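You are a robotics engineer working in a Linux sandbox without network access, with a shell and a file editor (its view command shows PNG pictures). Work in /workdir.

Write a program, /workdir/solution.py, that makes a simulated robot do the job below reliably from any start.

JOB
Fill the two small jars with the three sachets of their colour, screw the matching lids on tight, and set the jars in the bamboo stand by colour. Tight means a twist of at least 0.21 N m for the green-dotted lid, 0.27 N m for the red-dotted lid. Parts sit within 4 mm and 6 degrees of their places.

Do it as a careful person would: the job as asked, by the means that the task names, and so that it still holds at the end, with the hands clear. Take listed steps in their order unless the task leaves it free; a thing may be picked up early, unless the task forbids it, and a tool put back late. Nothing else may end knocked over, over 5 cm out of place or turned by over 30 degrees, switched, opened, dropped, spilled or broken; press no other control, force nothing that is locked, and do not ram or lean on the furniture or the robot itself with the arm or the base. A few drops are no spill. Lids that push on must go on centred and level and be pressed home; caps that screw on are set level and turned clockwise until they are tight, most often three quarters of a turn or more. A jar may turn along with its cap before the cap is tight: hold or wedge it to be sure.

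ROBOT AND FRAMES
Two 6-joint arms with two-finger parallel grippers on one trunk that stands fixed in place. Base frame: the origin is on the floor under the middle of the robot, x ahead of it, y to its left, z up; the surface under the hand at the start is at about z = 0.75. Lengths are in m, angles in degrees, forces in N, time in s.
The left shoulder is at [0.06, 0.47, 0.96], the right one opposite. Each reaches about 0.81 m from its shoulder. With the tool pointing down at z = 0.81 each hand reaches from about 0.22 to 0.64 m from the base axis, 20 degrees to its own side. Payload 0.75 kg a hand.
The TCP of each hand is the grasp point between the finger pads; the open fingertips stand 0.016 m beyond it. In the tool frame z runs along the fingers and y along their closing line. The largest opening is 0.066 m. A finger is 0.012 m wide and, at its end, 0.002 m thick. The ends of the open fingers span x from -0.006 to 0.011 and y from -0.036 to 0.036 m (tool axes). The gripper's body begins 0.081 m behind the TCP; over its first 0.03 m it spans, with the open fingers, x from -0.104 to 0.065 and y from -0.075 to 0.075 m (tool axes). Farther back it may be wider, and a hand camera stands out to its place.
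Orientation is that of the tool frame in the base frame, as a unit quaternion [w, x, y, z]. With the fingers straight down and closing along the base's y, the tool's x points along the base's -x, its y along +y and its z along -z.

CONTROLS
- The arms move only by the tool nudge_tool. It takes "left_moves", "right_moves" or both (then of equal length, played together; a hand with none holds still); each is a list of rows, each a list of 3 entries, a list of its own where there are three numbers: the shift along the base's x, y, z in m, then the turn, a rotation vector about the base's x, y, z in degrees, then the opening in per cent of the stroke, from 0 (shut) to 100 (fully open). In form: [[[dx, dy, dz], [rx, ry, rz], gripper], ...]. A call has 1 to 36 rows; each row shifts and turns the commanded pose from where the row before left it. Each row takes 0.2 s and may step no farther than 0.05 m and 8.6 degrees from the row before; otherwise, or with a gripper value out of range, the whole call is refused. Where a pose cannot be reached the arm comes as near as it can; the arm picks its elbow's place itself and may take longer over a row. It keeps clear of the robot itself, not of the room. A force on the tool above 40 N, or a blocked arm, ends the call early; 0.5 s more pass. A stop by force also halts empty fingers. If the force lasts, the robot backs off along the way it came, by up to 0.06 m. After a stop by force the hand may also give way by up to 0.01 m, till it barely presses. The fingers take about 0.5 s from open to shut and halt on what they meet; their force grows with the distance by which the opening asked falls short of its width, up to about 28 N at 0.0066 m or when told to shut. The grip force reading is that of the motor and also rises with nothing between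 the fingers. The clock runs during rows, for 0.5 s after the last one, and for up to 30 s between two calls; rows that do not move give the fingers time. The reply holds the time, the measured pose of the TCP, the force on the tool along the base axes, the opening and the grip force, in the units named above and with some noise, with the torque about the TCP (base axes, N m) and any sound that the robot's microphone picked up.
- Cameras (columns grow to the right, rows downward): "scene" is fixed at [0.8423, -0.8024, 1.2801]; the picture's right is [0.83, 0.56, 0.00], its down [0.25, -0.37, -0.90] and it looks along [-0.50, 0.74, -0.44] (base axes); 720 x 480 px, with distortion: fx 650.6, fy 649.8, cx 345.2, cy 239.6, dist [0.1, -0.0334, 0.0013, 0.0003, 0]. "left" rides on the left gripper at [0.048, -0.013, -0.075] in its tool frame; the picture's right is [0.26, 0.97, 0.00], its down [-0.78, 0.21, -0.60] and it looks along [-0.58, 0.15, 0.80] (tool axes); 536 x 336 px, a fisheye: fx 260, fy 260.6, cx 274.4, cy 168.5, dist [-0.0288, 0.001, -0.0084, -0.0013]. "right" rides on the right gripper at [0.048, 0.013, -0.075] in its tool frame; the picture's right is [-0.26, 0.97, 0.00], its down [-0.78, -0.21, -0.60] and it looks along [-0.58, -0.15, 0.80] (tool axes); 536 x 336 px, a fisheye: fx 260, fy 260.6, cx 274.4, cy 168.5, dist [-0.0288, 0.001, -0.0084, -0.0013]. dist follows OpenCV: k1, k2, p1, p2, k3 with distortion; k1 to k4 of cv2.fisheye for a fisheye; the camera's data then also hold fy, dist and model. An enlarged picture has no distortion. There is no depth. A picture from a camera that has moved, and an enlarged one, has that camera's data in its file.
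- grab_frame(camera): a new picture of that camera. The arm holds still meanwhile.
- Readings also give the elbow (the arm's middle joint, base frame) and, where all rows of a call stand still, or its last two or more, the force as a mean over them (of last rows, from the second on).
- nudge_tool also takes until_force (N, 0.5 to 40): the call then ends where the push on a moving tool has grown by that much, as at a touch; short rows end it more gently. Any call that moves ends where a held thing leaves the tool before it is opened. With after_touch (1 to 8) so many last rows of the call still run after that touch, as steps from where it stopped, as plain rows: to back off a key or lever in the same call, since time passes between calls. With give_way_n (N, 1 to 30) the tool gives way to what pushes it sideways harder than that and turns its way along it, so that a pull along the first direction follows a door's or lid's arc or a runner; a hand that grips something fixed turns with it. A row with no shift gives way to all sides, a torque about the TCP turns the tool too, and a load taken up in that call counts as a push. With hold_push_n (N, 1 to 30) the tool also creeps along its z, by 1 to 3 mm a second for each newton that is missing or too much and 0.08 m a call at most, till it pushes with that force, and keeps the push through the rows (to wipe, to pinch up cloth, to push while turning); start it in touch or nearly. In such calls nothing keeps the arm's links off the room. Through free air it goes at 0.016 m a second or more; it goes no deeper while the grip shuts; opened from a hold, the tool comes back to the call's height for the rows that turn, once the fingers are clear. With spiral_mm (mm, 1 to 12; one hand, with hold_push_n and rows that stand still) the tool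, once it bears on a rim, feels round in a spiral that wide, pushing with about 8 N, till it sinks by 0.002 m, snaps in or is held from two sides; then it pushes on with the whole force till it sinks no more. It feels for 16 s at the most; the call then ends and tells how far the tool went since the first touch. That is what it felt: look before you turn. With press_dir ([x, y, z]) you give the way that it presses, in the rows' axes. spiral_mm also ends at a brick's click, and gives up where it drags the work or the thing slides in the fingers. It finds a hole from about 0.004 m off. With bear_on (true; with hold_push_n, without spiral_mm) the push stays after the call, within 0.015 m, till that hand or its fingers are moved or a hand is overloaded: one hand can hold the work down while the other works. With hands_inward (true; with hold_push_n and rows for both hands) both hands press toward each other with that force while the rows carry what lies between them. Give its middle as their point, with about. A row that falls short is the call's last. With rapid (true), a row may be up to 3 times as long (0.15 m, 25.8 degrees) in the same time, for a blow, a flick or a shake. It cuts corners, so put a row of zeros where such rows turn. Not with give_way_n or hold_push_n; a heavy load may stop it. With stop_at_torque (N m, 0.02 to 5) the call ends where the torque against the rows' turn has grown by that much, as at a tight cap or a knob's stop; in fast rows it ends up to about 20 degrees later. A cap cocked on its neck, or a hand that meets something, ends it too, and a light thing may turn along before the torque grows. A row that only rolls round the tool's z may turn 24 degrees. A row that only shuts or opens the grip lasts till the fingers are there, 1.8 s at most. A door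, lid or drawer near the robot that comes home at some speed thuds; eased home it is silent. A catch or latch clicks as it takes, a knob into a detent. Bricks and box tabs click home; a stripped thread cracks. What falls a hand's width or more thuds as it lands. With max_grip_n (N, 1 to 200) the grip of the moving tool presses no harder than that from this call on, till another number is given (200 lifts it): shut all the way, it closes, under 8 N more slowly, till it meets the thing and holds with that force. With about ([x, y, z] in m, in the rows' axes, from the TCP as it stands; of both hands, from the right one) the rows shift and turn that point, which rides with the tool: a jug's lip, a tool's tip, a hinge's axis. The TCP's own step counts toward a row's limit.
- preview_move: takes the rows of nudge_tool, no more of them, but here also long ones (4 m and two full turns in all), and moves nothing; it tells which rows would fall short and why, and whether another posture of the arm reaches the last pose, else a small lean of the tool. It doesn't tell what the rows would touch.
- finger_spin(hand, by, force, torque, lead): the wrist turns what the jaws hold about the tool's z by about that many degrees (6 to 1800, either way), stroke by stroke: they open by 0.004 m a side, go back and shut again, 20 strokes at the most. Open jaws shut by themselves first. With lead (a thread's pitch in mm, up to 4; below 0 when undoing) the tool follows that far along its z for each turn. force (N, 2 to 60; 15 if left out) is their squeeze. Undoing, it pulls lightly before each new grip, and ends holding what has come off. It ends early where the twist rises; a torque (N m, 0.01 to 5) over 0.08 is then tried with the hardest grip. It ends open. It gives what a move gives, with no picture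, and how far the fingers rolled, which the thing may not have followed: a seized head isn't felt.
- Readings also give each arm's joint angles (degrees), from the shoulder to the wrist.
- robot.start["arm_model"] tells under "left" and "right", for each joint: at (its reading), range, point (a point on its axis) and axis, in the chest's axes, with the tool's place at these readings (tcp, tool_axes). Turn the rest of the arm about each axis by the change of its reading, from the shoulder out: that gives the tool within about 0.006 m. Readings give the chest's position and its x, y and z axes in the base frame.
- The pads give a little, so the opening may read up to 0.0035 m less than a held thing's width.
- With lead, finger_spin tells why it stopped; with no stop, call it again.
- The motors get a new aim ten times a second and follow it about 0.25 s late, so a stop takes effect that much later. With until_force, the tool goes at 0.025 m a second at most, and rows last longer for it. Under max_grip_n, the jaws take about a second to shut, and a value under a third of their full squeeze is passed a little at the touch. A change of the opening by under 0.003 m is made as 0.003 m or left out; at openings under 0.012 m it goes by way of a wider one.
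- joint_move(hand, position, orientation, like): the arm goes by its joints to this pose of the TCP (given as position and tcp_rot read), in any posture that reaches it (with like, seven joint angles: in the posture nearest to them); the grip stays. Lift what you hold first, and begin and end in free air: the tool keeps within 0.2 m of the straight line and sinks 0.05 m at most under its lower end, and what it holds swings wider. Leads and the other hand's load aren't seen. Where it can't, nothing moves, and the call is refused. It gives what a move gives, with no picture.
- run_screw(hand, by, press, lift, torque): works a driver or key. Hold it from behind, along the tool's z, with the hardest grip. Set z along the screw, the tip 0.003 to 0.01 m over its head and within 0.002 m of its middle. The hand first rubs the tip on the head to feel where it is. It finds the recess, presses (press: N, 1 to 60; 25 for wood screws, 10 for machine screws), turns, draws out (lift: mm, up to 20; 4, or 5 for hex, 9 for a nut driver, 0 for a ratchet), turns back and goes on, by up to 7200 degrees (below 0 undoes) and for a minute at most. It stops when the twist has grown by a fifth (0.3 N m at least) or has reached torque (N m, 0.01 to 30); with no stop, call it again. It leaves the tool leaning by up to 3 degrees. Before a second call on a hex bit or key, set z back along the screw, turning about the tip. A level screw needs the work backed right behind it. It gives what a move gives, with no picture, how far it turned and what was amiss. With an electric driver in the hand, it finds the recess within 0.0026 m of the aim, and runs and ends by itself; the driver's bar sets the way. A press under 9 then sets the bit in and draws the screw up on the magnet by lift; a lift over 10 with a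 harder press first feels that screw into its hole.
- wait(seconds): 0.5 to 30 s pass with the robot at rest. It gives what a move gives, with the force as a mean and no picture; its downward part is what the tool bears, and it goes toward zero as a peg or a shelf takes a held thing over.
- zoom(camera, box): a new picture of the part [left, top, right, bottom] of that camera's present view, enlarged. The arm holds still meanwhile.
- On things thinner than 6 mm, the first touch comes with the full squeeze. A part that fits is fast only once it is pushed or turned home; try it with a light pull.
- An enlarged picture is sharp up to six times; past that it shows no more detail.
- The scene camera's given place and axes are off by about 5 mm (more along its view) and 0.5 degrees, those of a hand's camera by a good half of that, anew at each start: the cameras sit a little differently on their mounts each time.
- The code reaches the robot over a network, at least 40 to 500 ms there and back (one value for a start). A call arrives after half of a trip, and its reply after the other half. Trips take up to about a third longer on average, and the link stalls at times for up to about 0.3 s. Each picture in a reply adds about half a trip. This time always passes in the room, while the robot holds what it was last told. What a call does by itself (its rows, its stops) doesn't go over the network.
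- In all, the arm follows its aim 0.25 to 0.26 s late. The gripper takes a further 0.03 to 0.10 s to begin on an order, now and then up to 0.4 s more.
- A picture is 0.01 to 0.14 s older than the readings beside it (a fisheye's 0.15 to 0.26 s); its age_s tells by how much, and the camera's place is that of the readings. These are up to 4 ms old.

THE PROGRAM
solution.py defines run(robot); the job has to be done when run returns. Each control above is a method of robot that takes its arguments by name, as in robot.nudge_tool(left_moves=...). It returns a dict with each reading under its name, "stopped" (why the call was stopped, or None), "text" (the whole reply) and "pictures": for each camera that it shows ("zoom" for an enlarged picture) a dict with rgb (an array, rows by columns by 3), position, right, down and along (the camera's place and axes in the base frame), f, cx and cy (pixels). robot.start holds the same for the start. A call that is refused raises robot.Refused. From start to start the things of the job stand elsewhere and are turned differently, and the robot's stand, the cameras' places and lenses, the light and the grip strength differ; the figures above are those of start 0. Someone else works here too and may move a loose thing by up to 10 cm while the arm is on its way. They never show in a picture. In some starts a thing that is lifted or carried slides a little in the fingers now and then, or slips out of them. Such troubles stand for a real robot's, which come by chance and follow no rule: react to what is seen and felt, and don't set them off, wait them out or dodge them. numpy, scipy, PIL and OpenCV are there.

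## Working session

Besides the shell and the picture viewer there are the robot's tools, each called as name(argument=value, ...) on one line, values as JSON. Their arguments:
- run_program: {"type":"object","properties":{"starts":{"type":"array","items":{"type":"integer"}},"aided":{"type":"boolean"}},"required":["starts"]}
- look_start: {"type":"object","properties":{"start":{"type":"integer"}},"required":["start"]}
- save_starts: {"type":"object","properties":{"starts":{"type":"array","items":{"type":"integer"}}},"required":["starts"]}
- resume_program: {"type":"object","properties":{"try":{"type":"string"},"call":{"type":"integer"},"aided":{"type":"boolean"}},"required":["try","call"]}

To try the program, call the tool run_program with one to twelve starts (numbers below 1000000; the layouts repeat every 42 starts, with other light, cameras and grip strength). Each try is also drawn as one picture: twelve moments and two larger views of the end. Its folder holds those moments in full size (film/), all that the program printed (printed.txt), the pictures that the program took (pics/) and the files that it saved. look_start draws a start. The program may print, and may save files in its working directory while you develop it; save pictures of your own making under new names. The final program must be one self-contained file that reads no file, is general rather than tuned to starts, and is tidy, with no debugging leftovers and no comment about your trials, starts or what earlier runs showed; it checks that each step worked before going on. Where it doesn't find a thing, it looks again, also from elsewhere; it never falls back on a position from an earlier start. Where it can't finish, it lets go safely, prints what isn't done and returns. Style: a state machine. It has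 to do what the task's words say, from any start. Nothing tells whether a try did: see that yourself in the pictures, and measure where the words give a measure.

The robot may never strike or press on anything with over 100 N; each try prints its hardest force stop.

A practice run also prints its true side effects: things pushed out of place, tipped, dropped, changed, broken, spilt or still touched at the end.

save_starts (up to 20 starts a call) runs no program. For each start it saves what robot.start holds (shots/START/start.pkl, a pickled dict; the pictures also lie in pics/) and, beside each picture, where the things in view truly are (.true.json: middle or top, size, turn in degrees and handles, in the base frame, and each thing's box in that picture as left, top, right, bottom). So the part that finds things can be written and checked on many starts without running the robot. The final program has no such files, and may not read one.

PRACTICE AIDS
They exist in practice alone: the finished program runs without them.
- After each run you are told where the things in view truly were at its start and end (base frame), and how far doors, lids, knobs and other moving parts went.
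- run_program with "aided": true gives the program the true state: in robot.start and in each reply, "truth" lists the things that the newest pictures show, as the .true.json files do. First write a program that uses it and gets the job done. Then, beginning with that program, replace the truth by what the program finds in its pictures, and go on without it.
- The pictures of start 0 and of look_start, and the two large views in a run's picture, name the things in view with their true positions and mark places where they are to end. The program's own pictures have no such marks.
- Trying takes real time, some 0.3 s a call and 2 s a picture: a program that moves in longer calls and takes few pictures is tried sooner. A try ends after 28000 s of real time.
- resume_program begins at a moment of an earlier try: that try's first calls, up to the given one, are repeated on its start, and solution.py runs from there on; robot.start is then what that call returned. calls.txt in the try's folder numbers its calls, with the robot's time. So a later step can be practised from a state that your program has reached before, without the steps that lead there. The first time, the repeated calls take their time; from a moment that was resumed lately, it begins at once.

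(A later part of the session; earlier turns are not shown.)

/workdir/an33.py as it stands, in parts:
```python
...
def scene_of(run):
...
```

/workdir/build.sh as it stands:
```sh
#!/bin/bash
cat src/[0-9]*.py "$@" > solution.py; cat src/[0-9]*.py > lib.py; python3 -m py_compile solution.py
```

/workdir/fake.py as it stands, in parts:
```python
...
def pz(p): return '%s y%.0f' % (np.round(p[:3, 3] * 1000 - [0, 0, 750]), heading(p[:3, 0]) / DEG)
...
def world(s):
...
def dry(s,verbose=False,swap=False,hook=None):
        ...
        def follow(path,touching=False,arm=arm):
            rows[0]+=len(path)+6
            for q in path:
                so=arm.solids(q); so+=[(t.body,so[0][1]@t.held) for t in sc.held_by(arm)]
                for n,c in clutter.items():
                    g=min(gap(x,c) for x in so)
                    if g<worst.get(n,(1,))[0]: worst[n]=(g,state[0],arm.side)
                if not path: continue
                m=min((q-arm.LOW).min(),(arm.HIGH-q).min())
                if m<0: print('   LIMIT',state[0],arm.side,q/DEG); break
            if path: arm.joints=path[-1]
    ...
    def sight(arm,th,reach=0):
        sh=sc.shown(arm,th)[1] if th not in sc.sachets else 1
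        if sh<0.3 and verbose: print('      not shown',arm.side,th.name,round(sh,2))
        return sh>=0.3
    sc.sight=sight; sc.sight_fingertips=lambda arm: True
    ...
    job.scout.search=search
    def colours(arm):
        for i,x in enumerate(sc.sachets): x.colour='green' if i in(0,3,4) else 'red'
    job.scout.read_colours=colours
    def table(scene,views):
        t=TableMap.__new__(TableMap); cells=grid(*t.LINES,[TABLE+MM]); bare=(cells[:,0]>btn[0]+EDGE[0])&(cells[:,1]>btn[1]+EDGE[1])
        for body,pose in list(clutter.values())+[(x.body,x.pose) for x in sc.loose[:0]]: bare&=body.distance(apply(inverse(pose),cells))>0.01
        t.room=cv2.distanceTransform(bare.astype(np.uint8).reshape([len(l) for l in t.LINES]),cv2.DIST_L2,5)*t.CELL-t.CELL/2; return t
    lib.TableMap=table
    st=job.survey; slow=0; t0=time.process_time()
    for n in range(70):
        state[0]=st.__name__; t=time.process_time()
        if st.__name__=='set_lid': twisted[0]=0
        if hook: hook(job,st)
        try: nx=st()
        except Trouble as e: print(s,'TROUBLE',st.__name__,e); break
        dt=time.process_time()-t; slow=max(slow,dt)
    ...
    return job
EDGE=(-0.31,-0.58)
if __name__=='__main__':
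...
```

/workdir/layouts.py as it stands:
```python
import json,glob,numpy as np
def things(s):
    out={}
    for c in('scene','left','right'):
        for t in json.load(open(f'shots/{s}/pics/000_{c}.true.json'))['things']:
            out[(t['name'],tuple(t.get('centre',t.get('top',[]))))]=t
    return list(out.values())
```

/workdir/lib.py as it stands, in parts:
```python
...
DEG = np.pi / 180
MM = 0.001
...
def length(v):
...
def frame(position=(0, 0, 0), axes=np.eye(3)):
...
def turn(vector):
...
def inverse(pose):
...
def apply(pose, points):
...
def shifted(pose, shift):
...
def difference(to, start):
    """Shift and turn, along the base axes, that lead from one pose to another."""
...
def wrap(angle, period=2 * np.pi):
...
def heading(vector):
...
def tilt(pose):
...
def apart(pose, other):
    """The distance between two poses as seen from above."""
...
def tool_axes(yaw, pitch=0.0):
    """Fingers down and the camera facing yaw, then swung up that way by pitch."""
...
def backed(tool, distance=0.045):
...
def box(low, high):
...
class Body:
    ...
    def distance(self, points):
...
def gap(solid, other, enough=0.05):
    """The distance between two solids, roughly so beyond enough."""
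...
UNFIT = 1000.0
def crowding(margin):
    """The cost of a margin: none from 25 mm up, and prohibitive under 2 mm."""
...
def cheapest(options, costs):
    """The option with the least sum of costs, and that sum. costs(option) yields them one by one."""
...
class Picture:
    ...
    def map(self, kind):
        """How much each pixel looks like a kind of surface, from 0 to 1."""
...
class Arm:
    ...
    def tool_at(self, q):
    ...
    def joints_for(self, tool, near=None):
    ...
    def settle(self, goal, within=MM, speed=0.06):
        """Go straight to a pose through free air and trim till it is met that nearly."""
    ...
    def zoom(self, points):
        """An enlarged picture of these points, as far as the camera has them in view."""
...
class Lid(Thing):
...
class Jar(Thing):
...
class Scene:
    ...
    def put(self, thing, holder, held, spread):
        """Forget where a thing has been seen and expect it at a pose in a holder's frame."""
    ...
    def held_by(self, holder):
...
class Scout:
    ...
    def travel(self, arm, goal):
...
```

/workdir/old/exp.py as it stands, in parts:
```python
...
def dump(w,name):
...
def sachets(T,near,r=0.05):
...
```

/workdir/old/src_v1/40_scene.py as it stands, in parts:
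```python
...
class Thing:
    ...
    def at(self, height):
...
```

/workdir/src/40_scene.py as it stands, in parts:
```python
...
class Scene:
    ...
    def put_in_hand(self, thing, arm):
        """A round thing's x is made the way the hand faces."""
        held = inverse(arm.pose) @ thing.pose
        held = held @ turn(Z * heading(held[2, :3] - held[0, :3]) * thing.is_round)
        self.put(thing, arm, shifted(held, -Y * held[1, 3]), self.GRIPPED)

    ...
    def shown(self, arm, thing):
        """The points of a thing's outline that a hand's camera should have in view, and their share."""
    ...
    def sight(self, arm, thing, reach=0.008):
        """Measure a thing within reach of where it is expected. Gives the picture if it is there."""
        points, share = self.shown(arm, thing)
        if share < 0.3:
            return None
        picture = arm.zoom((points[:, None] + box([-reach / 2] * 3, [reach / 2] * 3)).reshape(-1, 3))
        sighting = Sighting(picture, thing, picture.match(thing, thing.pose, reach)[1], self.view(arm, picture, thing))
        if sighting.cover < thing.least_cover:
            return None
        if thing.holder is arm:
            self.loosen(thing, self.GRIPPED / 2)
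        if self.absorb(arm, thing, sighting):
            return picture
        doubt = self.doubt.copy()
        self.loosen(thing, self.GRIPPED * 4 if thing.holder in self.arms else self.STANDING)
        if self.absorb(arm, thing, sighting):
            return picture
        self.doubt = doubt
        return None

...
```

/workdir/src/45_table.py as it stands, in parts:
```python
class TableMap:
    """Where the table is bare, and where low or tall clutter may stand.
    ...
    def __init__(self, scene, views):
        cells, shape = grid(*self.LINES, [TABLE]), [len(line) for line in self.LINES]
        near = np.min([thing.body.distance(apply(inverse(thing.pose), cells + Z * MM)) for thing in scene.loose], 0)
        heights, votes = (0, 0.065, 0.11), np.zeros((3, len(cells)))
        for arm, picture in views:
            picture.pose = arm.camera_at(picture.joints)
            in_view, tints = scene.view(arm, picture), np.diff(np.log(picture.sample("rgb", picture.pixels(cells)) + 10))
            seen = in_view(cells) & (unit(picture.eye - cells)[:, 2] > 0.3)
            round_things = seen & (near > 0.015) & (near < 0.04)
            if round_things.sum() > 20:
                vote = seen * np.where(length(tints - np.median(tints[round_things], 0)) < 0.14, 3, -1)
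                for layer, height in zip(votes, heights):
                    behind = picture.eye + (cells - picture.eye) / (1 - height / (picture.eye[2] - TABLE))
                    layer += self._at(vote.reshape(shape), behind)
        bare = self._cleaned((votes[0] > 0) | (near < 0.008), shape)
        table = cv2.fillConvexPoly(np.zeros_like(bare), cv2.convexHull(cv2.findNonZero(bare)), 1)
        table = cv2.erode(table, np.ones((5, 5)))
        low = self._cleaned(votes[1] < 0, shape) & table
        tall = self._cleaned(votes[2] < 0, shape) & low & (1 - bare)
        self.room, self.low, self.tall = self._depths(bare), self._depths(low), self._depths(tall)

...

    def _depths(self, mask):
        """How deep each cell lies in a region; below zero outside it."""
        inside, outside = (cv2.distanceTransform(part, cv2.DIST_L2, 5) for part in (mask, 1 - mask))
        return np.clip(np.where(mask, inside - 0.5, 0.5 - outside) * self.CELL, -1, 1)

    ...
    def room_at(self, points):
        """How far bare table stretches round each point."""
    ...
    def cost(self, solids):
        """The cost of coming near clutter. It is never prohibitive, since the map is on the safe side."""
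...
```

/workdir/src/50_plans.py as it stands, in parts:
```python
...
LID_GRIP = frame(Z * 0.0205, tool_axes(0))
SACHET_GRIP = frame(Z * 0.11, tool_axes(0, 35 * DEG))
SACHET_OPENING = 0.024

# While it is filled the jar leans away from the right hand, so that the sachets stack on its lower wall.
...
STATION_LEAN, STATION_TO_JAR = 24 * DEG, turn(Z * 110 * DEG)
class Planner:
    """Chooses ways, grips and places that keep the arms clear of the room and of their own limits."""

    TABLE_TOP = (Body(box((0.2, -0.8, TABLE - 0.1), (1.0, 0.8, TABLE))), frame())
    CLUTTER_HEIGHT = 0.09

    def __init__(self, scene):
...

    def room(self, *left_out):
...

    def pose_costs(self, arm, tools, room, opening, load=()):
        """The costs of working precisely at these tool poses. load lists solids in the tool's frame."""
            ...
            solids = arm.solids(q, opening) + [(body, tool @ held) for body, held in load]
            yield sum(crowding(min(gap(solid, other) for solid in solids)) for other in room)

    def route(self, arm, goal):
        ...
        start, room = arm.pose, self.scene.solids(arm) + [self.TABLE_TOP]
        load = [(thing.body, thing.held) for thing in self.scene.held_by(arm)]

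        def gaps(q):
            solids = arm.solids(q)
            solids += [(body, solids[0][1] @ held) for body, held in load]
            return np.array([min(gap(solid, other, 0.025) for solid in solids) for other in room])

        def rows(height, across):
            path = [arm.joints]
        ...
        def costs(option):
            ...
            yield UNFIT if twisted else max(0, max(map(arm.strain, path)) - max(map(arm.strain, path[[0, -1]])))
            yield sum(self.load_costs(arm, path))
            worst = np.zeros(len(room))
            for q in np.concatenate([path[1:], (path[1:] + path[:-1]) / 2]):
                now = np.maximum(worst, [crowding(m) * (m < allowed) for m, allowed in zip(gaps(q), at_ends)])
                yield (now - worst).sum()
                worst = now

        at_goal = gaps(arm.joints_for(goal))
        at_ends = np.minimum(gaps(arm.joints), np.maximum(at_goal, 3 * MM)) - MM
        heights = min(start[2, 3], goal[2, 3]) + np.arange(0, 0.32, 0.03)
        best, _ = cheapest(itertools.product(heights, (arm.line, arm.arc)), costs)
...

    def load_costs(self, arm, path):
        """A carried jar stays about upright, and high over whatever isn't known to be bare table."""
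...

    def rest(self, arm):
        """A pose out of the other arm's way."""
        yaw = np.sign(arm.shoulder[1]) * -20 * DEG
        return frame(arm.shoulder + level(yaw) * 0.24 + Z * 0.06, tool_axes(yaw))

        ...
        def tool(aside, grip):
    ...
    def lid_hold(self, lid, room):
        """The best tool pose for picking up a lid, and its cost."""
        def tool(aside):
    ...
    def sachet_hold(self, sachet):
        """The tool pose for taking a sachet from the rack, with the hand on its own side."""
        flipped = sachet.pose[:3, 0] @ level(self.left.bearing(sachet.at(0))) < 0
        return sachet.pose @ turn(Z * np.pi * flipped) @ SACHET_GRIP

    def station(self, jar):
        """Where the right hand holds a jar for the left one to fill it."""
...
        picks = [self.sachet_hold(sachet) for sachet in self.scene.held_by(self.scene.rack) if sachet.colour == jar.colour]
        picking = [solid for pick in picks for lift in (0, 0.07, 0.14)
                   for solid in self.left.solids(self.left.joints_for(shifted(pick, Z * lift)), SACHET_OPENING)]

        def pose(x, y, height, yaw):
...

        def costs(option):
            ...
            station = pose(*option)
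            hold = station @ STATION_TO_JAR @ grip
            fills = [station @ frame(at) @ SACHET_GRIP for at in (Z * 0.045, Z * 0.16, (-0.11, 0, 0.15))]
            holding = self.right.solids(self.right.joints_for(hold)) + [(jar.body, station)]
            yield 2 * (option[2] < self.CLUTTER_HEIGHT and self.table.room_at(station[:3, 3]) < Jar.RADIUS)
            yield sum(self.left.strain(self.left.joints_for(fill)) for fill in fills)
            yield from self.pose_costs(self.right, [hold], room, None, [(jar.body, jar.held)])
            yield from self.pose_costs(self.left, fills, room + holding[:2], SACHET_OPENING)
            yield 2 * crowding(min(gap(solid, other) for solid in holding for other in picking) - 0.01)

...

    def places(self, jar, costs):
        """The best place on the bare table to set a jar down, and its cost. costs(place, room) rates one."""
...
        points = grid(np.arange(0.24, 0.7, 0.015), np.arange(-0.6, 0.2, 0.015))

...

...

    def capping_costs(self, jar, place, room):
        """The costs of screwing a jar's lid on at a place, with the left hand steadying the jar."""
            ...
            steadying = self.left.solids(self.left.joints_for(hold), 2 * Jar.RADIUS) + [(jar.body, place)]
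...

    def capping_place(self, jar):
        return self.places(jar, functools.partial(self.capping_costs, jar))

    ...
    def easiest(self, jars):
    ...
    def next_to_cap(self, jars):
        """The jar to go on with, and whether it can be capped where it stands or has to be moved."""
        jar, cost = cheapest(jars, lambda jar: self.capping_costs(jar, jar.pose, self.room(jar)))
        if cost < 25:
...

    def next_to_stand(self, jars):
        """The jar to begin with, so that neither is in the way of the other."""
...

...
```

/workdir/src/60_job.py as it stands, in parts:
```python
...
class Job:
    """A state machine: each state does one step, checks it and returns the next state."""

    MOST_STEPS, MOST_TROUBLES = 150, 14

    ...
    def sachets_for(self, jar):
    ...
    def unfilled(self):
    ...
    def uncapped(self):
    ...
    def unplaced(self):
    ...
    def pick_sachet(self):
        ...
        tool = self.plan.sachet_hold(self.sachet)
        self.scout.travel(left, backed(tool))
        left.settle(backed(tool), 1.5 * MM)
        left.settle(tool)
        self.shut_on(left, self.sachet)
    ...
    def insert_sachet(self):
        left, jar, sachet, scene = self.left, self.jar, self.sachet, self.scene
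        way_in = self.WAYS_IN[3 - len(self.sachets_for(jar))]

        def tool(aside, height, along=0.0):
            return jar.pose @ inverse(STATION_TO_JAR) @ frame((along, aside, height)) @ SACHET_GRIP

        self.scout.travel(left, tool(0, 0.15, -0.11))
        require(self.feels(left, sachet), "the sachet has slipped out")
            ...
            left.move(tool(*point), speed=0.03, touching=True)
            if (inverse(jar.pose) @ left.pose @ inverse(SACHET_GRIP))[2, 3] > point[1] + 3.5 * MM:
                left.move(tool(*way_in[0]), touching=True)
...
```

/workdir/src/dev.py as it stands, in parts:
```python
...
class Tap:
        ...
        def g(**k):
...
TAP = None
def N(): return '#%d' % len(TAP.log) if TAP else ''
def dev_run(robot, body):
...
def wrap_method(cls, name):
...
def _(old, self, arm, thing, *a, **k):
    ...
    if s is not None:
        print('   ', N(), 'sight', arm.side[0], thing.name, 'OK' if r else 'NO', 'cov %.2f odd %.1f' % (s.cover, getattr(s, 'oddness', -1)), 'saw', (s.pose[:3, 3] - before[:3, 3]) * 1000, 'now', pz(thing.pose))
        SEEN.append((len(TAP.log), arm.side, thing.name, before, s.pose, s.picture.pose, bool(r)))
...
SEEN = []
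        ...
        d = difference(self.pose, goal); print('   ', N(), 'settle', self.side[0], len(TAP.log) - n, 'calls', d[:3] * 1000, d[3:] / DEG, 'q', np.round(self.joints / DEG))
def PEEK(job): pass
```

View /workdir/tmp/m.png

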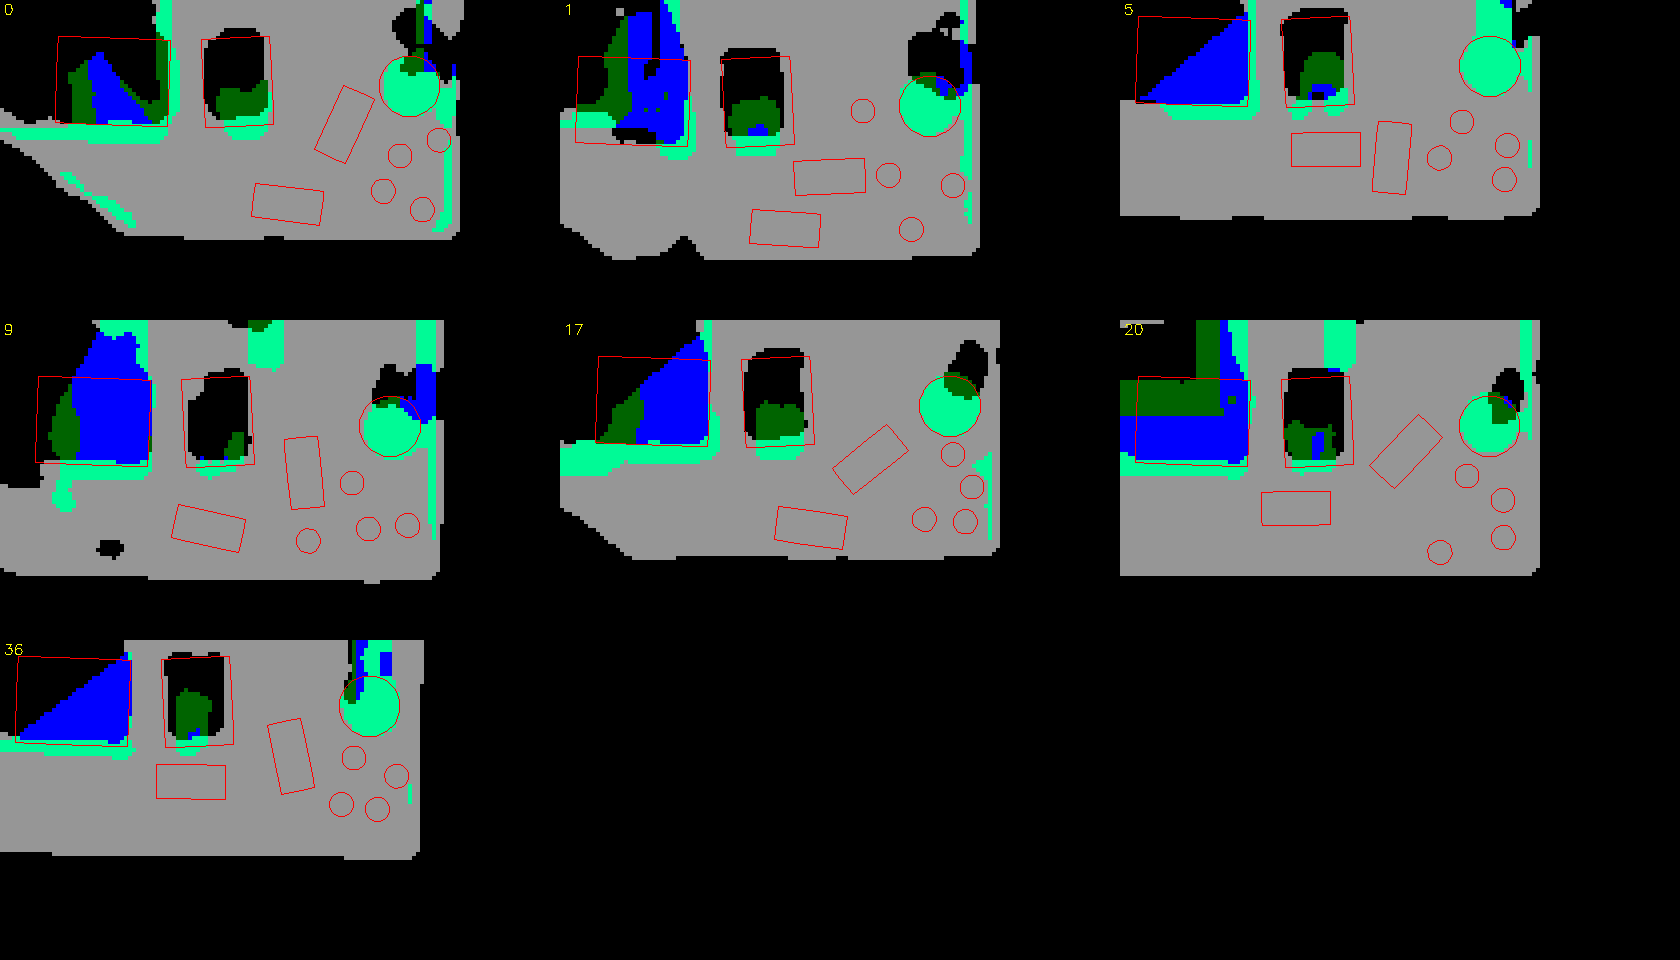

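```bash
cd /workdir && python3 - <<'EOF'
p='/workdir/src/45_table.py'; s=open(p).read()
a=s.index("        bare = self._cleaned"); b=s.index("    def _depths")
s=s[:a]+'''        bare = cv2.medianBlur(((votes[0] > 0) | (near < 0.008)).astype(np.uint8).reshape(shape), 5)
        table = cv2.fillConvexPoly(np.zeros_like(bare), cv2.convexHull(cv2.findNonZero(bare)), 1)
        disc = cv2.getStructuringElement(cv2.MORPH_ELLIPSE, (9, 9))
        low, tall = (cv2.morphologyEx((layer < 0).reshape(shape) & within, cv2.MORPH_OPEN, disc)
                     for layer, within in zip(votes[1:], (table, table & (1 - bare))))
        self.room, self.low, self.tall = self._depths(bare), self._depths(low), self._depths(tall)

'''+s[b:]
open(p,'w').write(s)
p='/workdir/src/50_plans.py'; s=open(p).read()
s=s.replace("tool_axes(0, 35 * DEG))","tool_axes(0, 22 * DEG))")
s=s.replace('''            yield sum(crowding(min(gap(solid, other) for solid in solids)) for other in room)
''','''            yield self.clutter(solids)
            yield sum(crowding(min(gap(solid, other) for solid in solids)) for other in room)
''')
s=s.replace('''    def pose_costs(self''','''    def clutter(self, solids):
        return self.table.cost(solids) if self.table else 0.0

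    def pose_costs(self''')
s=s.replace('''        def gaps(q):
            solids = arm.solids(q)
            solids += [(body, solids[0][1] @ held) for body, held in load]
            return np.array([min(gap(solid, other, 0.025) for solid in solids) for other in room])
''','''        def moving(q):
            solids = arm.solids(q)
            return solids + [(body, solids[0][1] @ held) for body, held in load]

        def gaps(solids):
            return np.array([min(gap(solid, other, 0.025) for solid in solids) for other in room])
''')
s=s.replace('''            worst = np.zeros(len(room))
            for q in np.concatenate([path[1:], (path[1:] + path[:-1]) / 2]):
                now = np.maximum(worst, [crowding(m) * (m < allowed) for m, allowed in zip(gaps(q), at_ends)])
                yield (now - worst).sum()
                worst = now

        at_goal = gaps(arm.joints_for(goal))
        at_ends = np.minimum(gaps(arm.joints), np.maximum(at_goal, 3 * MM)) - MM
''','''            worst = np.zeros(len(room) + 1)
            for solids in map(moving, np.concatenate([path[1:], (path[1:] + path[:-1]) / 2])):
                now = [crowding(margin) * (margin < allowed) for margin, allowed in zip(gaps(solids), at_ends)]
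                now = np.maximum(worst, now + [self.clutter(solids) - clutter_at_ends])
                yield (now - worst).sum()
                worst = now

        ends = moving(arm.joints), moving(arm.joints_for(goal))
        at_ends = np.minimum(gaps(ends[0]), np.maximum(gaps(ends[1]), 3 * MM)) - MM
        clutter_at_ends = max(map(self.clutter, ends))
''')
a=s.index("    def load_costs"); b=s.index("    def rest")
s=s[:a]+s[b:]
s=s.replace("            yield sum(self.load_costs(arm, path))\n","            yield UNFIT * any(tilt(arm.tool_at(q) @ jar.held) > 45 * DEG for jar in jars for q in path)\n")
s=s.replace('''        load = [(thing.body, thing.held) for thing in self.scene.held_by(arm)]

        def moving''','''        load = [(thing.body, thing.held) for thing in self.scene.held_by(arm)]
        jars = [thing for thing in self.scene.held_by(arm) if isinstance(thing, Jar)]

        def moving''')
s=s.replace("    CLUTTER_HEIGHT = 0.09\n","").replace("            yield 2 * (option[2] < self.CLUTTER_HEIGHT and self.table.room_at(station[:3, 3]) < Jar.RADIUS)\n","            yield 2 * (self.table.room_at(station[:3, 3]) < Jar.RADIUS)\n")
s=s.replace("(-0.11, 0, 0.15)","JAR_VIEW").replace("SACHET_OPENING = 0.024","SACHET_OPENING = 0.024\nJAR_VIEW = (-0.09, 0, 0.15)")
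open(p,'w').write(s)
p='/workdir/src/60_job.py'; s=open(p).read()
s=s.replace("tool(0, 0.15, -0.11)","tool(0, JAR_VIEW[2], JAR_VIEW[0])")
s=s.replace('''        self.scout.travel(left, backed(tool))
        left.settle(backed(tool), 1.5 * MM)
''','''        self.scout.travel(left, shifted(tool, Z * 0.04))
        left.settle(shifted(tool, Z * 0.04), 1.5 * MM)
''')
open(p,'w').write(s)
p='/workdir/fake.py'; s=open(p).read()
a=s.index("        t.room=cv2"); b=s.index("    lib.TableMap=")
s=s[:a]+'''        sh=[len(l) for l in t.LINES]; m=lambda x:t._depths(x.astype(np.uint8).reshape(sh)); ins=lambda n:clutter[n][0].distance(apply(inverse(clutter[n][1]),cells+Z*0.01))<0.002
        t.room,t.low,t.tall=m(bare),m(ins('bowl')|ins('box')),m(ins('box')); return t
'''+s[b:]
s=s.replace("t=TableMap.__new__(TableMap)","t=TM.__new__(TM)").replace("EDGE=(-0.31,-0.58)","EDGE=(-0.305,-0.495); TM=TableMap")
open(p,'w').write(s)
EOF
./build.sh; python3 - <<'EOF'
from an33 import *
for s in (0,1,5,9,17,20,36):
    sc,views=scene_of(f'runs/017_start{s}'); t=TableMap(sc,views); btn=fake.world(s)[2]; b=t.room>0
    print(s,t.LINES[0][b[:,70].argmax()]-btn[0]-0.005, t.LINES[1][b[35].argmax()]-btn[1]-0.005,(t.low>0).sum(),(t.tall>0).sum(),end=' | ')
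EOF
cat > allfake.sh <<'EOF'
export OMP_NUM_THREADS=1; python3 fake.py $1 $(seq 0 2 38) > tmp/f0.txt 2>&1 & python3 fake.py $1 $(seq 1 2 39) > tmp/f1.txt 2>&1; wait
cat tmp/f0.txt tmp/f1.txt | sort -n | sed 's/tak. put. //; s/tak. put. //; s/tak. put. sta/S/g; s/tak\(.\) put./mv\1/g' | cut -c1-170
EOF
bash allfake.sh -
```

```text
0 -0.30200000000000005 -0.4959999999999997 602 0 | 1 -0.31200000000000017 -0.49499999999999966 561 180 | 5 -0.31200000000000017 -0.49499999999999966 758 281 | 9 -0.31200000000000017 -0.5049999999999997 856 499 | 17 -0.30200000000000005 -0.49499999999999966 1030 336 | 20 -0.30200000000000016 -0.49599999999999966 721 147 | 36 -0.30200000000000016 -0.49599999999999966 683 185 | 0 done steR mvG steG SR SG cpu 13 slowest 1.9 sim 651 {'box': (0, 'take_jar', 'left')}
1 done steR mvR mvG steG SR SG cpu 32 slowest 6.9 sim 652 {}
2 done steR mvG steG SR SG cpu 18 slowest 5.4 sim 627 {}
3 done steR mvG steG SR SG cpu 21 slowest 4.4 sim 640 {'box': (-32, 'take_jar', 'left')}
4 done steR mvG steG SR SG cpu 16 slowest 5.0 sim 621 {}
5 done steR mvR mvG steG SG SR cpu 10 slowest 1.7 sim 662 {}
6 done steR mvG steG SR SG cpu 27 slowest 6.1 sim 644 {'box': (-69, 'steady_jar', 'left')}
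7 done steR mvR mvG steG SR SG cpu 15 slowest 2.5 sim 658 {}
8 done steR mvG steG SG SR cpu 11 slowest 2.1 sim 625 {}
9 done steR mvR mvG steG SR SG cpu 26 slowest 5.9 sim 658 {}
10 done steR mvG steG SR SG cpu 11 slowest 2.1 sim 629 {'bowl': (4, 'stand_jar', 'right')}
11 done steG mvR steR SG SR cpu 18 slowest 4.8 sim 629 {}
12 done steR mvG steG SG SR cpu 9 slowest 1.9 sim 620 {}
13 done steR mvG steG SR SG cpu 16 slowest 4.9 sim 638 {}
14 done steR mvG steG SG SR cpu 20 slowest 7.0 sim 621 {}
15 done steR mvG steG SR SG cpu 13 slowest 3.4 sim 644 {}
16 done steG mvR steR SG SR cpu 13 slowest 2.6 sim 620 {}
17 done steR mvR mvG steG SG SR cpu 18 slowest 3.3 sim 665 {}
18 done steR mvG steG SG SR cpu 16 slowest 4.6 sim 613 {}
19 done steG mvG mvR steR SG SR cpu 17 slowest 5.1 sim 654 {}
20 done steR mvG steG SR SG cpu 12 slowest 4.5 sim 632 {}
21 done steR mvG steG SR SG cpu 18 slowest 4.9 sim 630 {}
22 done steR mvG steG SG SR cpu 13 slowest 3.6 sim 629 {'box': (10, 'insert_sachet', 'left')}
23 done steR mvR mvG steG SG SR cpu 11 slowest 3.3 sim 660 {}
24 done steR mvG steG SG SR cpu 21 slowest 5.9 sim 635 {}
25 done steR mvG steG SR SG cpu 19 slowest 6.1 sim 621 {}
26 FAIL takR cpu 5 slowest 2.9 sim 298 {}
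26 TROUBLE insert_sachet the left arm has no free way
27 done steR mvG steG SG SR cpu 11 slowest 2.3 sim 630 {'box': (1, 'pick_sachet', 'left')}
28 done steR mvG steG SG SR cpu 22 slowest 5.5 sim 637 {'box': (-84, 'steady_jar', 'left')}
29 done steR mvR mvG steG SR SG cpu 17 slowest 4.8 sim 649 {}
30 done steR mvG steG SG SR cpu 18 slowest 4.2 sim 615 {'box': (-64, 'take_jar', 'left')}
31 done steR mvG steG SR SG cpu 10 slowest 2.5 sim 618 {}
32 done steR mvG steG SR SG cpu 15 slowest 3.5 sim 674 {}
33 done steR mvG steG SR SG cpu 16 slowest 5.5 sim 646 {'bowl': (9, 'stand_jar', 'right')}
34 done steR mvG steG SR SG cpu 12 slowest 2.5 sim 637 {'box': (-14, 'take_jar', 'left')}
35 done steR mvR mvG steG SG SR cpu 14 slowest 2.4 sim 656 {}
36 FAIL steR mvG mvG mvG mvG mvG mvG mvG mvG mvG mvG takG cpu 40 slowest 1.9 sim 592 {}
37 done steR mvR mvG steG SR SG cpu 21 slowest 4.3 sim 657 {}
38 done steR mvG steG SR SG cpu 17 slowest 4.7 sim 634 {}
39 done steR mvG steG SR SG cpu 14 slowest 3.5 sim 620 {}
```

```bash
cd /workdir && sed -i "s/worst\[n\]=(g,state\[0\],arm.side)/worst[n]=(g,state[0],arm.side)+((pz(so[0][1]),np.round(q\/DEG),pz(arm.pose),pz(arm.tool_at(path[-1]))) if verbose else ())/" fake.py && export OMP_NUM_THREADS=1; for s in 3 28 30; do python3 fake.py v $s | tail -1 | sed 's/.*sim//' ; done;  python3 fake.py v 26 | tail -7;  python3 fake.py v 36 | sed -n '22,38p'
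```

```text
 640 {'box': (-32, 'take_jar', 'left', '[546. 218. 252.] y139', array([-31.,  11., 101.,  29.,  19., -20.]), '[445. -65.  97.] y95', '[286. 388. 270.] y160')}
 637 {'box': (-84, 'steady_jar', 'left', '[546. 222. 259.] y141', array([-31.,  11., 100.,  28.,  23., -21.]), '[286. 388. 270.] y160', '[446. -84.  97.] y95')}
 615 {'box': (-64, 'take_jar', 'left', '[583. 248. 250.] y135', array([-26.,  14.,  99.,  34.,  15., -21.]), '[469.  -4.  97.] y85', '[286. 388. 270.] y160')}
insert_sachet red jar 0.1s [350. -60.  35.] y87 L [-51.  22.  84. -15.  45. -23.] R [ 41.  30. 109. -77. -41.  56.]
pick_sachet red jar 0.1s [350. -60.  35.] y87 L [-42.  33.  71. -19.  63.  57.] R [ 41.  30. 109. -77. -41.  56.]
      not shown left red jar 0.23
insert_sachet red jar 0.1s [350. -60.  35.] y87 L [-51.  22.  83. -14.  45. -23.] R [ 41.  30. 109. -77. -41.  56.]
pick_sachet red jar 0.1s [350. -60.  35.] y87 L [-43.  53.  34. -17.  78.  50.] R [ 41.  30. 109. -77. -41.  56.]
26 TROUBLE insert_sachet the left arm has no free way
26 FAIL takG putG takR cpu 5 slowest 3.0 sim 298 {}
insert_sachet red jar 0.1s [390. -60.  35.] y72 L [-44.  35.  61. -24.  60.  -1.] R [ 41.  30. 108. -62. -31.  51.]
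pick_sachet red jar 0.1s [390. -60.  35.] y72 L [-21.  29.  78. -22.  66.  77.] R [ 41.  30. 108. -62. -31.  51.]
      not shown left red jar 0.23
insert_sachet red jar 0.0s [390. -60.  35.] y72 L [-44.  35.  61. -24.  60.  -1.] R [ 41.  30. 108. -62. -31.  51.]
pick_sachet red jar 0.1s [390. -60.  35.] y72 L [-25.  43.  54. -21.  75.  69.] R [ 41.  30. 108. -62. -31.  51.]
      not shown left red jar 0.23
insert_sachet red jar 0.0s [390. -60.  35.] y72 L [-45.  35.  60. -23.  61.  -2.] R [ 41.  30. 108. -62. -31.  51.]
put_jar red jar 0.4s [ 405. -105.    0.] y47 L [-20. -22. 120.   0.  82.  -0.] R [ 47.  37. 139.   0. -80.   0.]
choose_step red jar 0.0s [ 405. -105.    0.] y47 L [-20. -22. 120.   0.  82.  -0.] R [ 47.  37. 139.   0. -80.   0.]
steady_jar red jar 0.1s [ 405. -105.    0.] y47 L [-59.  54.  87.   0. -45.   0.] R [ 20. -22. 120.   0.  82.   0.]
pick_lid red jar 0.0s [ 405. -105.    0.] y47 L [-59.  54.  87.   0. -45.   0.] R [ 29.  35.  90.   0.  55. -15.]
set_lid red jar 0.1s [ 405. -105.    0.] y47 L [-59.  54.  87.   0. -45.   0.] R [  47.   33.   73.    0.   74. -150.]
screw_lid red jar 0.0s [ 405. -105.    0.] y47 L [-59.  48. 101.   0. -53.   0.] R [ 47.  31.  67.   0.  82. -90.]
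choose_step green jar 1.9s [ 630. -315.    0.] y15 L [-59.  48. 101.   0. -53.   0.] R [ 47.  31.  67.   0.  82. -90.]
take_jar green jar 0.2s [ 630. -315.   25.] y15 L [-20. -22. 120.  -0.  82.  -0.] R [ 15.  42. 110.   0. -56.   0.]
choose_step green jar 0.0s [ 630. -315.   25.] y15 L [-20. -22. 120.  -0.  82.  -0.] R [ 15.  42. 110.   0. -56.   0.]
put_jar green jar 1.7s [ 540. -315.    0.] y18 L [-20. -22. 120.  -0.  82.  -0.] R [ 18.  39. 138.   0. -81.   0.]
```

```bash
cd /workdir && python3 - <<'EOF'
p='/workdir/src/50_plans.py'; s=open(p).read()
s=s.replace("yaw = np.sign(arm.shoulder[1]) * -20 * DEG","yaw = np.sign(arm.shoulder[1]) * -45 * DEG")
s=s.replace("SACHET_GRIP = frame(Z * 0.11, tool_axes(0, 22 * DEG))\n","SACHET_GRIPS = [frame(Z * 0.11, tool_axes(0, pitch * DEG)) for pitch in (30, 22, 38, 14, 46)]\n")
s=s.replace("\nJAR_VIEW = (-0.09, 0, 0.15)","")
s=s.replace('''        return sachet.pose @ turn(Z * np.pi * flipped) @ SACHET_GRIP
''','''        pose = sachet.pose @ turn(Z * np.pi * flipped)

        def cost(grip):
            return sum(self.pose_costs(self.left, [shifted(pose @ grip, Z * lift) for lift in (0, 0.14)], [], SACHET_OPENING))

        return pose @ min(SACHET_GRIPS, key=cost)

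    @staticmethod
    def jar_view(grip):
        """Where in a station the left hand holds its sachet while its camera looks at the jar."""
        return np.array([-0.035 - 0.2 * np.tan(np.pi - tilt(grip)), 0, 0.15])
''')
s=s.replace('''            fills = [station @ frame(at) @ SACHET_GRIP for at in (Z * 0.045, Z * 0.16, JAR_VIEW)]
''','''            fills = [station @ frame(at) @ fill for fill in grips for at in (Z * 0.045, Z * 0.16, self.jar_view(fill))]
''')
s=s.replace('''        picking = [solid''','''        grips = [grip for grip in SACHET_GRIPS if any(abs(tilt(grip) - tilt(pick)) < 3 * DEG for pick in picks)] or SACHET_GRIPS[:1]
        picking = [solid''')
s=s.replace("room, grip = self.room(), inverse(jar.held)","room = self.room()").replace("hold = station @ STATION_TO_JAR @ grip","hold = station @ STATION_TO_JAR @ inverse(jar.held)")
s=s.replace("fill for fill in grips for at in (Z * 0.045, Z * 0.16, self.jar_view(fill))]","grip for grip in grips for at in (Z * 0.045, Z * 0.16, self.jar_view(grip))]")
s=s.replace("for other in picking) - 0.01)","for other in picking) - 0.01) if picks else 0")
s=s.replace('''    def places(self, jar, costs):''','''    def places(self, jar, costs, *left_out):''').replace('''        room = self.room(jar)
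        points = grid''','''        room = self.room(jar, *left_out)
        points = grid''')
s=s.replace('''    def capping_place(self, jar):
        return self.places(jar, functools.partial(self.capping_costs, jar))''','''    def capping_place(self, jar, *left_out):
        return self.places(jar, functools.partial(self.capping_costs, jar), *left_out)''')
s=s.replace("yield self.lid_hold(lid, self.room(jar, lid) + steadying)[1]","yield self.lid_hold(lid, [solid for solid in room if solid[0] is not Lid.body or apart(solid[1], lid.pose) > MM] + steadying)[1]")
a=s.index("        jar, cost = cheapest(jars, lambda"); b=s.index("    def next_to_stand")
s=s[:a]+'''        ready, cost = cheapest(jars, lambda jar: self.capping_costs(jar, jar.pose, self.room(jar)))
        if cost < 20:
            return ready, True
        jar = self.easiest(jars)
        other, = set(self.scene.jars.values()) - {jar}
        moved = self.capping_place(jar)[1]
        cleared = self.capping_place(jar, other)[1] + 12 if moved > 12 else UNFIT
        if ready and cost < min(moved, cleared) + 12:
            return ready, True
        return jar if moved <= cleared else other, False

'''+s[b:]
open(p,'w').write(s)
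p='/workdir/src/60_job.py'; s=open(p).read()
s=s.replace("frame((along, aside, height)) @ SACHET_GRIP","frame((along, aside, height)) @ grip")
s=s.replace("        way_in = self.WAYS_IN","        grip = inverse(sachet.held)\n        way_in = self.WAYS_IN")
s=s.replace("tool(0, JAR_VIEW[2], JAR_VIEW[0])","tool(0, 0.15, self.plan.jar_view(grip)[0])").replace("left.pose @ inverse(SACHET_GRIP)","sachet.pose")
open(p,'w').write(s)
p='/workdir/src/40_scene.py'; s=open(p).read()
s=s.replace('''        """A round thing's x is made the way the hand faces."""''','''        """The thing's x is made the way the hand faces, as far as its shape allows."""''')
s=s.replace('''        held = held @ turn(Z * heading(held[2, :3] - held[0, :3]) * thing.is_round)
''','''        facing = heading(held[2, :3] - held[0, :3])
        held = held @ turn(Z * (facing if thing.is_round else facing - wrap(facing, np.pi)))
''')
open(p,'w').write(s)
EOF
./build.sh; cat > an36.py <<'EOF'
from fake import *
def hook(job,st):
    if st.__name__=='insert_sachet' and len(job.sachets_for(job.jar))==3:
        L=job.left; q=L.joints; h=job.sachet.anchor
        for grip in SACHET_GRIPS:
            job.sachet.anchor=inverse(grip); o=[]
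            for al in np.arange(-0.05,-0.25,-0.02):
                L.joints=L.joints_for(job.jar.pose@inverse(STATION_TO_JAR)@frame((al,0,0.15))@grip); o.append(job.scene.shown(L,job.jar)[1]*100)
            print(round(180-tilt(grip)/DEG),np.round(o),job.plan.jar_view(grip)[0]*1000)
        raise SystemExit
dry(2,hook=hook)
EOF
python3 an36.py
```

```text
30 [14. 54. 37. 37. 35. 35. 36. 34. 37. 38.] -150.47005383792512
22 [61. 55. 37. 38. 37. 37. 38. 20. 15.  0.] -115.80524516703129
38 [ 0.  5. 25. 24. 34. 32. 33. 35. 35. 36.] -191.2571253013435
14 [61. 37. 38. 39. 40. 12.  8.  0.  0.  0.] -84.86560056863613
46 [ 0.  0.  0.  0. 13. 20. 32. 33. 34. 35.] -242.1060627581138
```

```bash
cd /workdir && sed -i 's/return np.array(\[-0.035 - 0.2 \* np.tan(np.pi - tilt(grip)), 0, 0.15\])/return np.array([-max(0.055, 0.26 * np.tan(np.pi - tilt(grip)) - 0.07), 0, 0.15])/' src/50_plans.py && sed -i 's/if share < 0.3:/if share < 0.25:/' src/40_scene.py && sed -i 's/sh<0.3 and/sh<0.25 and/; s/return sh>=0.3/return sh>=0.25/' fake.py && ./build.sh && bash allfake.sh - | grep -v "done.*{}" ; grep -c done tmp/f0.txt tmp/f1.txt
python3 - <<'EOF'
p='/workdir/src/dev.py'; s=open(p).read()
s=s.replace("def PEEK(job): pass\n",'''def true_of(reply, thing):
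    key = {'stand': 'stand', 'rack': 'rack'}.get(thing.name) or ('sachet' if isinstance(thing, Sachet) else 'small jar' if isinstance(thing, Jar) else thing.name)
    mid = {Stand: 0.012, Rack: 0.025, Sachet: 0.06, Jar: 0.067, Lid: 0.008}[type(thing)]
    T = reply.get('truth'); T = T.get('things', T) if isinstance(T, dict) else T
    c = [t for t in T or [] if key in t['name'] and (key == 'rack' or 'rack' not in t['name']) and 'centre' in t]
    if not c: return ''
    t = min(c, key=lambda t: length(np.array(t['centre']) - thing.at(mid)))
    return 'ERR %s tilt %s/%.1f' % ((thing.at(mid) - t['centre']) * 1000, t.get('tilt'), tilt(thing.pose) / DEG)
def PEEK(job):
    p = job.right.zoom(apply(job.jar.pose, box((-0.025, -0.025, 0.125), (0.025, 0.025, 0.2))))
    r = TAP.log[-1][2]
    print('   ', N(), 'PEEK jar', true_of(r, job.jar), 'sachet', true_of(r, job.sachet) if job.sachet.holder is job.left else '')
    PEEKS.append((len(TAP.log), p.pose, job.jar.pose, job.sachet.pose, job.sachet.colour, job.sachet.holder is job.left))
PEEKS = []
def traced(name):
    def f(old, self):
        print(N(), name, self.jar.name if self.jar else '', 't %.0f' % self.right.reading['time_s'], 'open %.1f %.1f' % (self.left.opening * 1000, self.right.opening * 1000), flush=True)
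        STATES.append((len(TAP.log), name, pickle.dumps(snapshot(self))))
        return old(self)
    old = getattr(Job, name); g = lambda self: f(old, self); g.__name__ = name; setattr(Job, name, g)
def snapshot(job):
    sc = job.scene; M = sc.arms + sc.things
    return dict(state=sc.state, doubt=sc.doubt, things=[(t.anchor, M.index(t.holder) if t.holder else None, t.colour) for t in sc.things],
                arms=[(a.joints, a.command, a.grip, a.lag, a.lag_doubt) for a in sc.arms], jar=job.jar and job.jar.colour,
                sachet=job.sachet and sc.sachets.index(job.sachet), tight=[j.colour for j in job.tight])
STATES = []
for _n in 'survey choose_step take_jar present_jar pick_sachet insert_sachet put_jar steady_jar pick_lid set_lid screw_lid stand_jar inspect recover finish'.split(): traced(_n)
@wrap_method(Arm, 'move')
def _(old, self, *goals, **k):
    old(self, *goals, **k)
    if k.get('touching'):
        d = difference(self.pose, goals[-1]); print('   ', N(), 'touch', self.side[0], d[:3] * 1000, d[3:] / DEG, 'F', self.reading[self.side + '_force'])
@wrap_method(Job, 'twist_stroke')
def _(old, self, needed):
    n = len(TAP.log); h = self.right.pose[2, 3]
    try: return old(self, needed)
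    finally: print('   ', N(), 'twist', [(round(r['right_joint angles'][-1]), r['right_wrist_torque'][2]) for _, _, r in TAP.log[n:]][-8:], 'sank %.1f' % ((h - self.right.pose[2, 3]) * 1000), 'open', self.right.opening, self.left.opening)
def body(robot):
    job = Job(robot)
    try: job.run()
    finally:
        print('cpu', time.process_time(), 't', job.right.reading['time_s'])
        pickle.dump(dict(seen=SEEN, peeks=PEEKS, states=STATES, table=job.plan.table and job.plan.table.__dict__), open('survey.pkl', 'wb'))
        print('troubles', job.troubles, 'left', len(job.unfilled()), len(job.uncapped()), len(job.unplaced()), file=sys.stderr)
def run(robot): dev_run(robot, body)
''')
s=s.replace("'now', pz(thing.pose))","'now', pz(thing.pose), true_of(TAP.log[-1][2], thing))")
open(p,'w').write(s)
EOF
sed -i 's/MOST_STEPS, MOST_TROUBLES = 150, 14/MOST_STEPS, MOST_TROUBLES = 150, 3/' src/60_job.py; ./build.sh src/dev.py
```

```text
6 FAIL takG cpu 1 slowest 0.3 sim 68 {}
6 TROUBLE present_jar the right arm has no free way
10 done steR mvG steG SR SG cpu 10 slowest 2.1 sim 620 {'bowl': (4, 'stand_jar', 'right')}
12 FAIL takG cpu 1 slowest 0.3 sim 62 {}
12 TROUBLE present_jar the right arm has no free way
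26 done steR mvR mvG steG SG SR cpu 11 slowest 3.0 sim 669 {'bowl': (11, 'take_jar', 'right')}
27 done steR mvR mvG steG SG SR cpu 13 slowest 2.8 sim 646 {'box': (8, 'pick_sachet', 'left')}
28 done steR mvG steG SG SR cpu 26 slowest 8.1 sim 626 {'box': (-8, 'steady_jar', 'left')}
tmp/f0.txt:18
tmp/f1.txt:20
```

run_program(starts=[2], aided=true)

```text
start 2: the program ran to its end; ended at 969 s after 517 calls; force stops 0; side effects: none; picture: runs/018_start2/film.png
truly, at the start (base frame, m): bamboo jar stand middle [0.472, -0.125, 0.762], turned 147.0 degrees; small jar middle [0.501, -0.362, 0.817], turned 7.0 degrees; slim tea sachet middle [0.362, 0.201, 0.816], turned -85.0 degrees; slim tea sachet middle [0.371, 0.09, 0.816], turned -85.0 degrees; slim tea sachet middle [0.41, 0.149, 0.816], turned -85.0 degrees; small jar middle [0.495, -0.266, 0.817], turned 0.0 degrees; slim tea sachet middle [0.367, 0.146, 0.816], turned -85.0 degrees; slim tea sachet middle [0.406, 0.205, 0.816], turned -85.0 degrees; slim tea sachet middle [0.415, 0.094, 0.816], turned -85.0 degrees; green-dotted lid middle [0.345, -0.265, 0.758], turned -90.0 degrees; red-dotted lid middle [0.337, -0.35, 0.758], turned -96.0 degrees; sachet rack middle [0.389, 0.147, 0.775], turned -85.0 degrees; kitchen scale tare button middle [0.557, 0.04, 0.769], slid to -0.0 (shut 0.0, open 0.002); kitchen scale middle [0.64, 0.1, 0.759], turned -87.0 degrees
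truly, at the end (base frame, m): bamboo jar stand middle [0.472, -0.125, 0.762], turned 147.0 degrees; small jar middle [0.513, -0.151, 0.822], turned 15.0 degrees; slim tea sachet middle [0.522, -0.147, 0.82], turned -67.0 degrees; slim tea sachet middle [0.508, -0.154, 0.82], turned -67.0 degrees; slim tea sachet middle [0.516, -0.153, 0.82], turned -67.0 degrees; small jar middle [0.433, -0.1, 0.822], turned 28.0 degrees; slim tea sachet middle [0.434, -0.096, 0.82], turned -61.0 degrees; slim tea sachet middle [0.442, -0.095, 0.82], turned -61.0 degrees; slim tea sachet middle [0.429, -0.103, 0.82], turned -61.0 degrees; green-dotted lid middle [0.513, -0.151, 0.884], turned 11.0 degrees; red-dotted lid middle [0.433, -0.1, 0.884], turned 34.0 degrees; sachet rack middle [0.388, 0.147, 0.775], turned -85.0 degrees
truly, parts that move: kitchen scale tare button slides from 0 (shut) to 2 (open) mm: -0 at the start, -0 to -0 on the way, -0 at the end; printer print button slides from 0 (shut) to 2 (open) mm: -0 at the start, -0 to -0 on the way, -0 at the end
troubles 1 left 0 0 0
```

```bash
cd /workdir && cat > an37.py <<'EOF'
from fake import *
def hook(job,st):
    if st.__name__=='present_jar':
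        R=job.right; g=job.plan.station(job.jar)@STATION_TO_JAR@inverse(job.jar.held); print(pz(R.pose),R.joints/DEG,pz(g),R.joints_for(g)/DEG)
        for f in (R.line,R.arc):
            p=np.array(f(R.joints,shifted(g,Z*0.05))); print(f.__name__,np.abs(np.diff(p,axis=0)).max()/DEG,p[-1]/DEG,max(map(R.strain,p)),max(tilt(R.tool_at(q)@job.jar.held) for q in p)/DEG)
for s in (6,12): dry(s,hook=hook)
EOF
python3 an37.py
```

```text
[ 396. -500.  110.] y-121 [ -40.6   35.7  128.1   79.3   86.9 -164. ] [ 370. -119.  115.] y-126 [ 35.4  21.2 128.1 -56.1 -40.   37.8]
line 6.650288544509931 [  35.4   12.7  127.3  113.2   35.5 -128.7] 0.0 23.99999999999997
arc 8.609973714771721 [ 35.4  12.7 127.3 -66.8 -35.5  51.3] 0.0 80.6785926256138
6 TROUBLE present_jar the right arm has no free way
6 FAIL takG cpu 1 slowest 0.3 sim 68 {}
[ 505. -403.  117.] y-171 [  8.6  31.5 140.1   0.  -75.6   0. ] [492.   3. 121.] y-126 [ 38.8  42.1  84.  -84.8 -29.6  75.4]
line 10.162127914242834 [ 38.8  36.7  82.9 -96.  -29.6  88.3] 0.0 24.00000000000008
arc 6.6700262914131185 [ 38.8  36.7  82.9  84.   29.6 -91.7] 0.0 38.74716114920434
12 TROUBLE present_jar the right arm has no free way
12 FAIL takG cpu 1 slowest 0.3 sim 62 {}
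```

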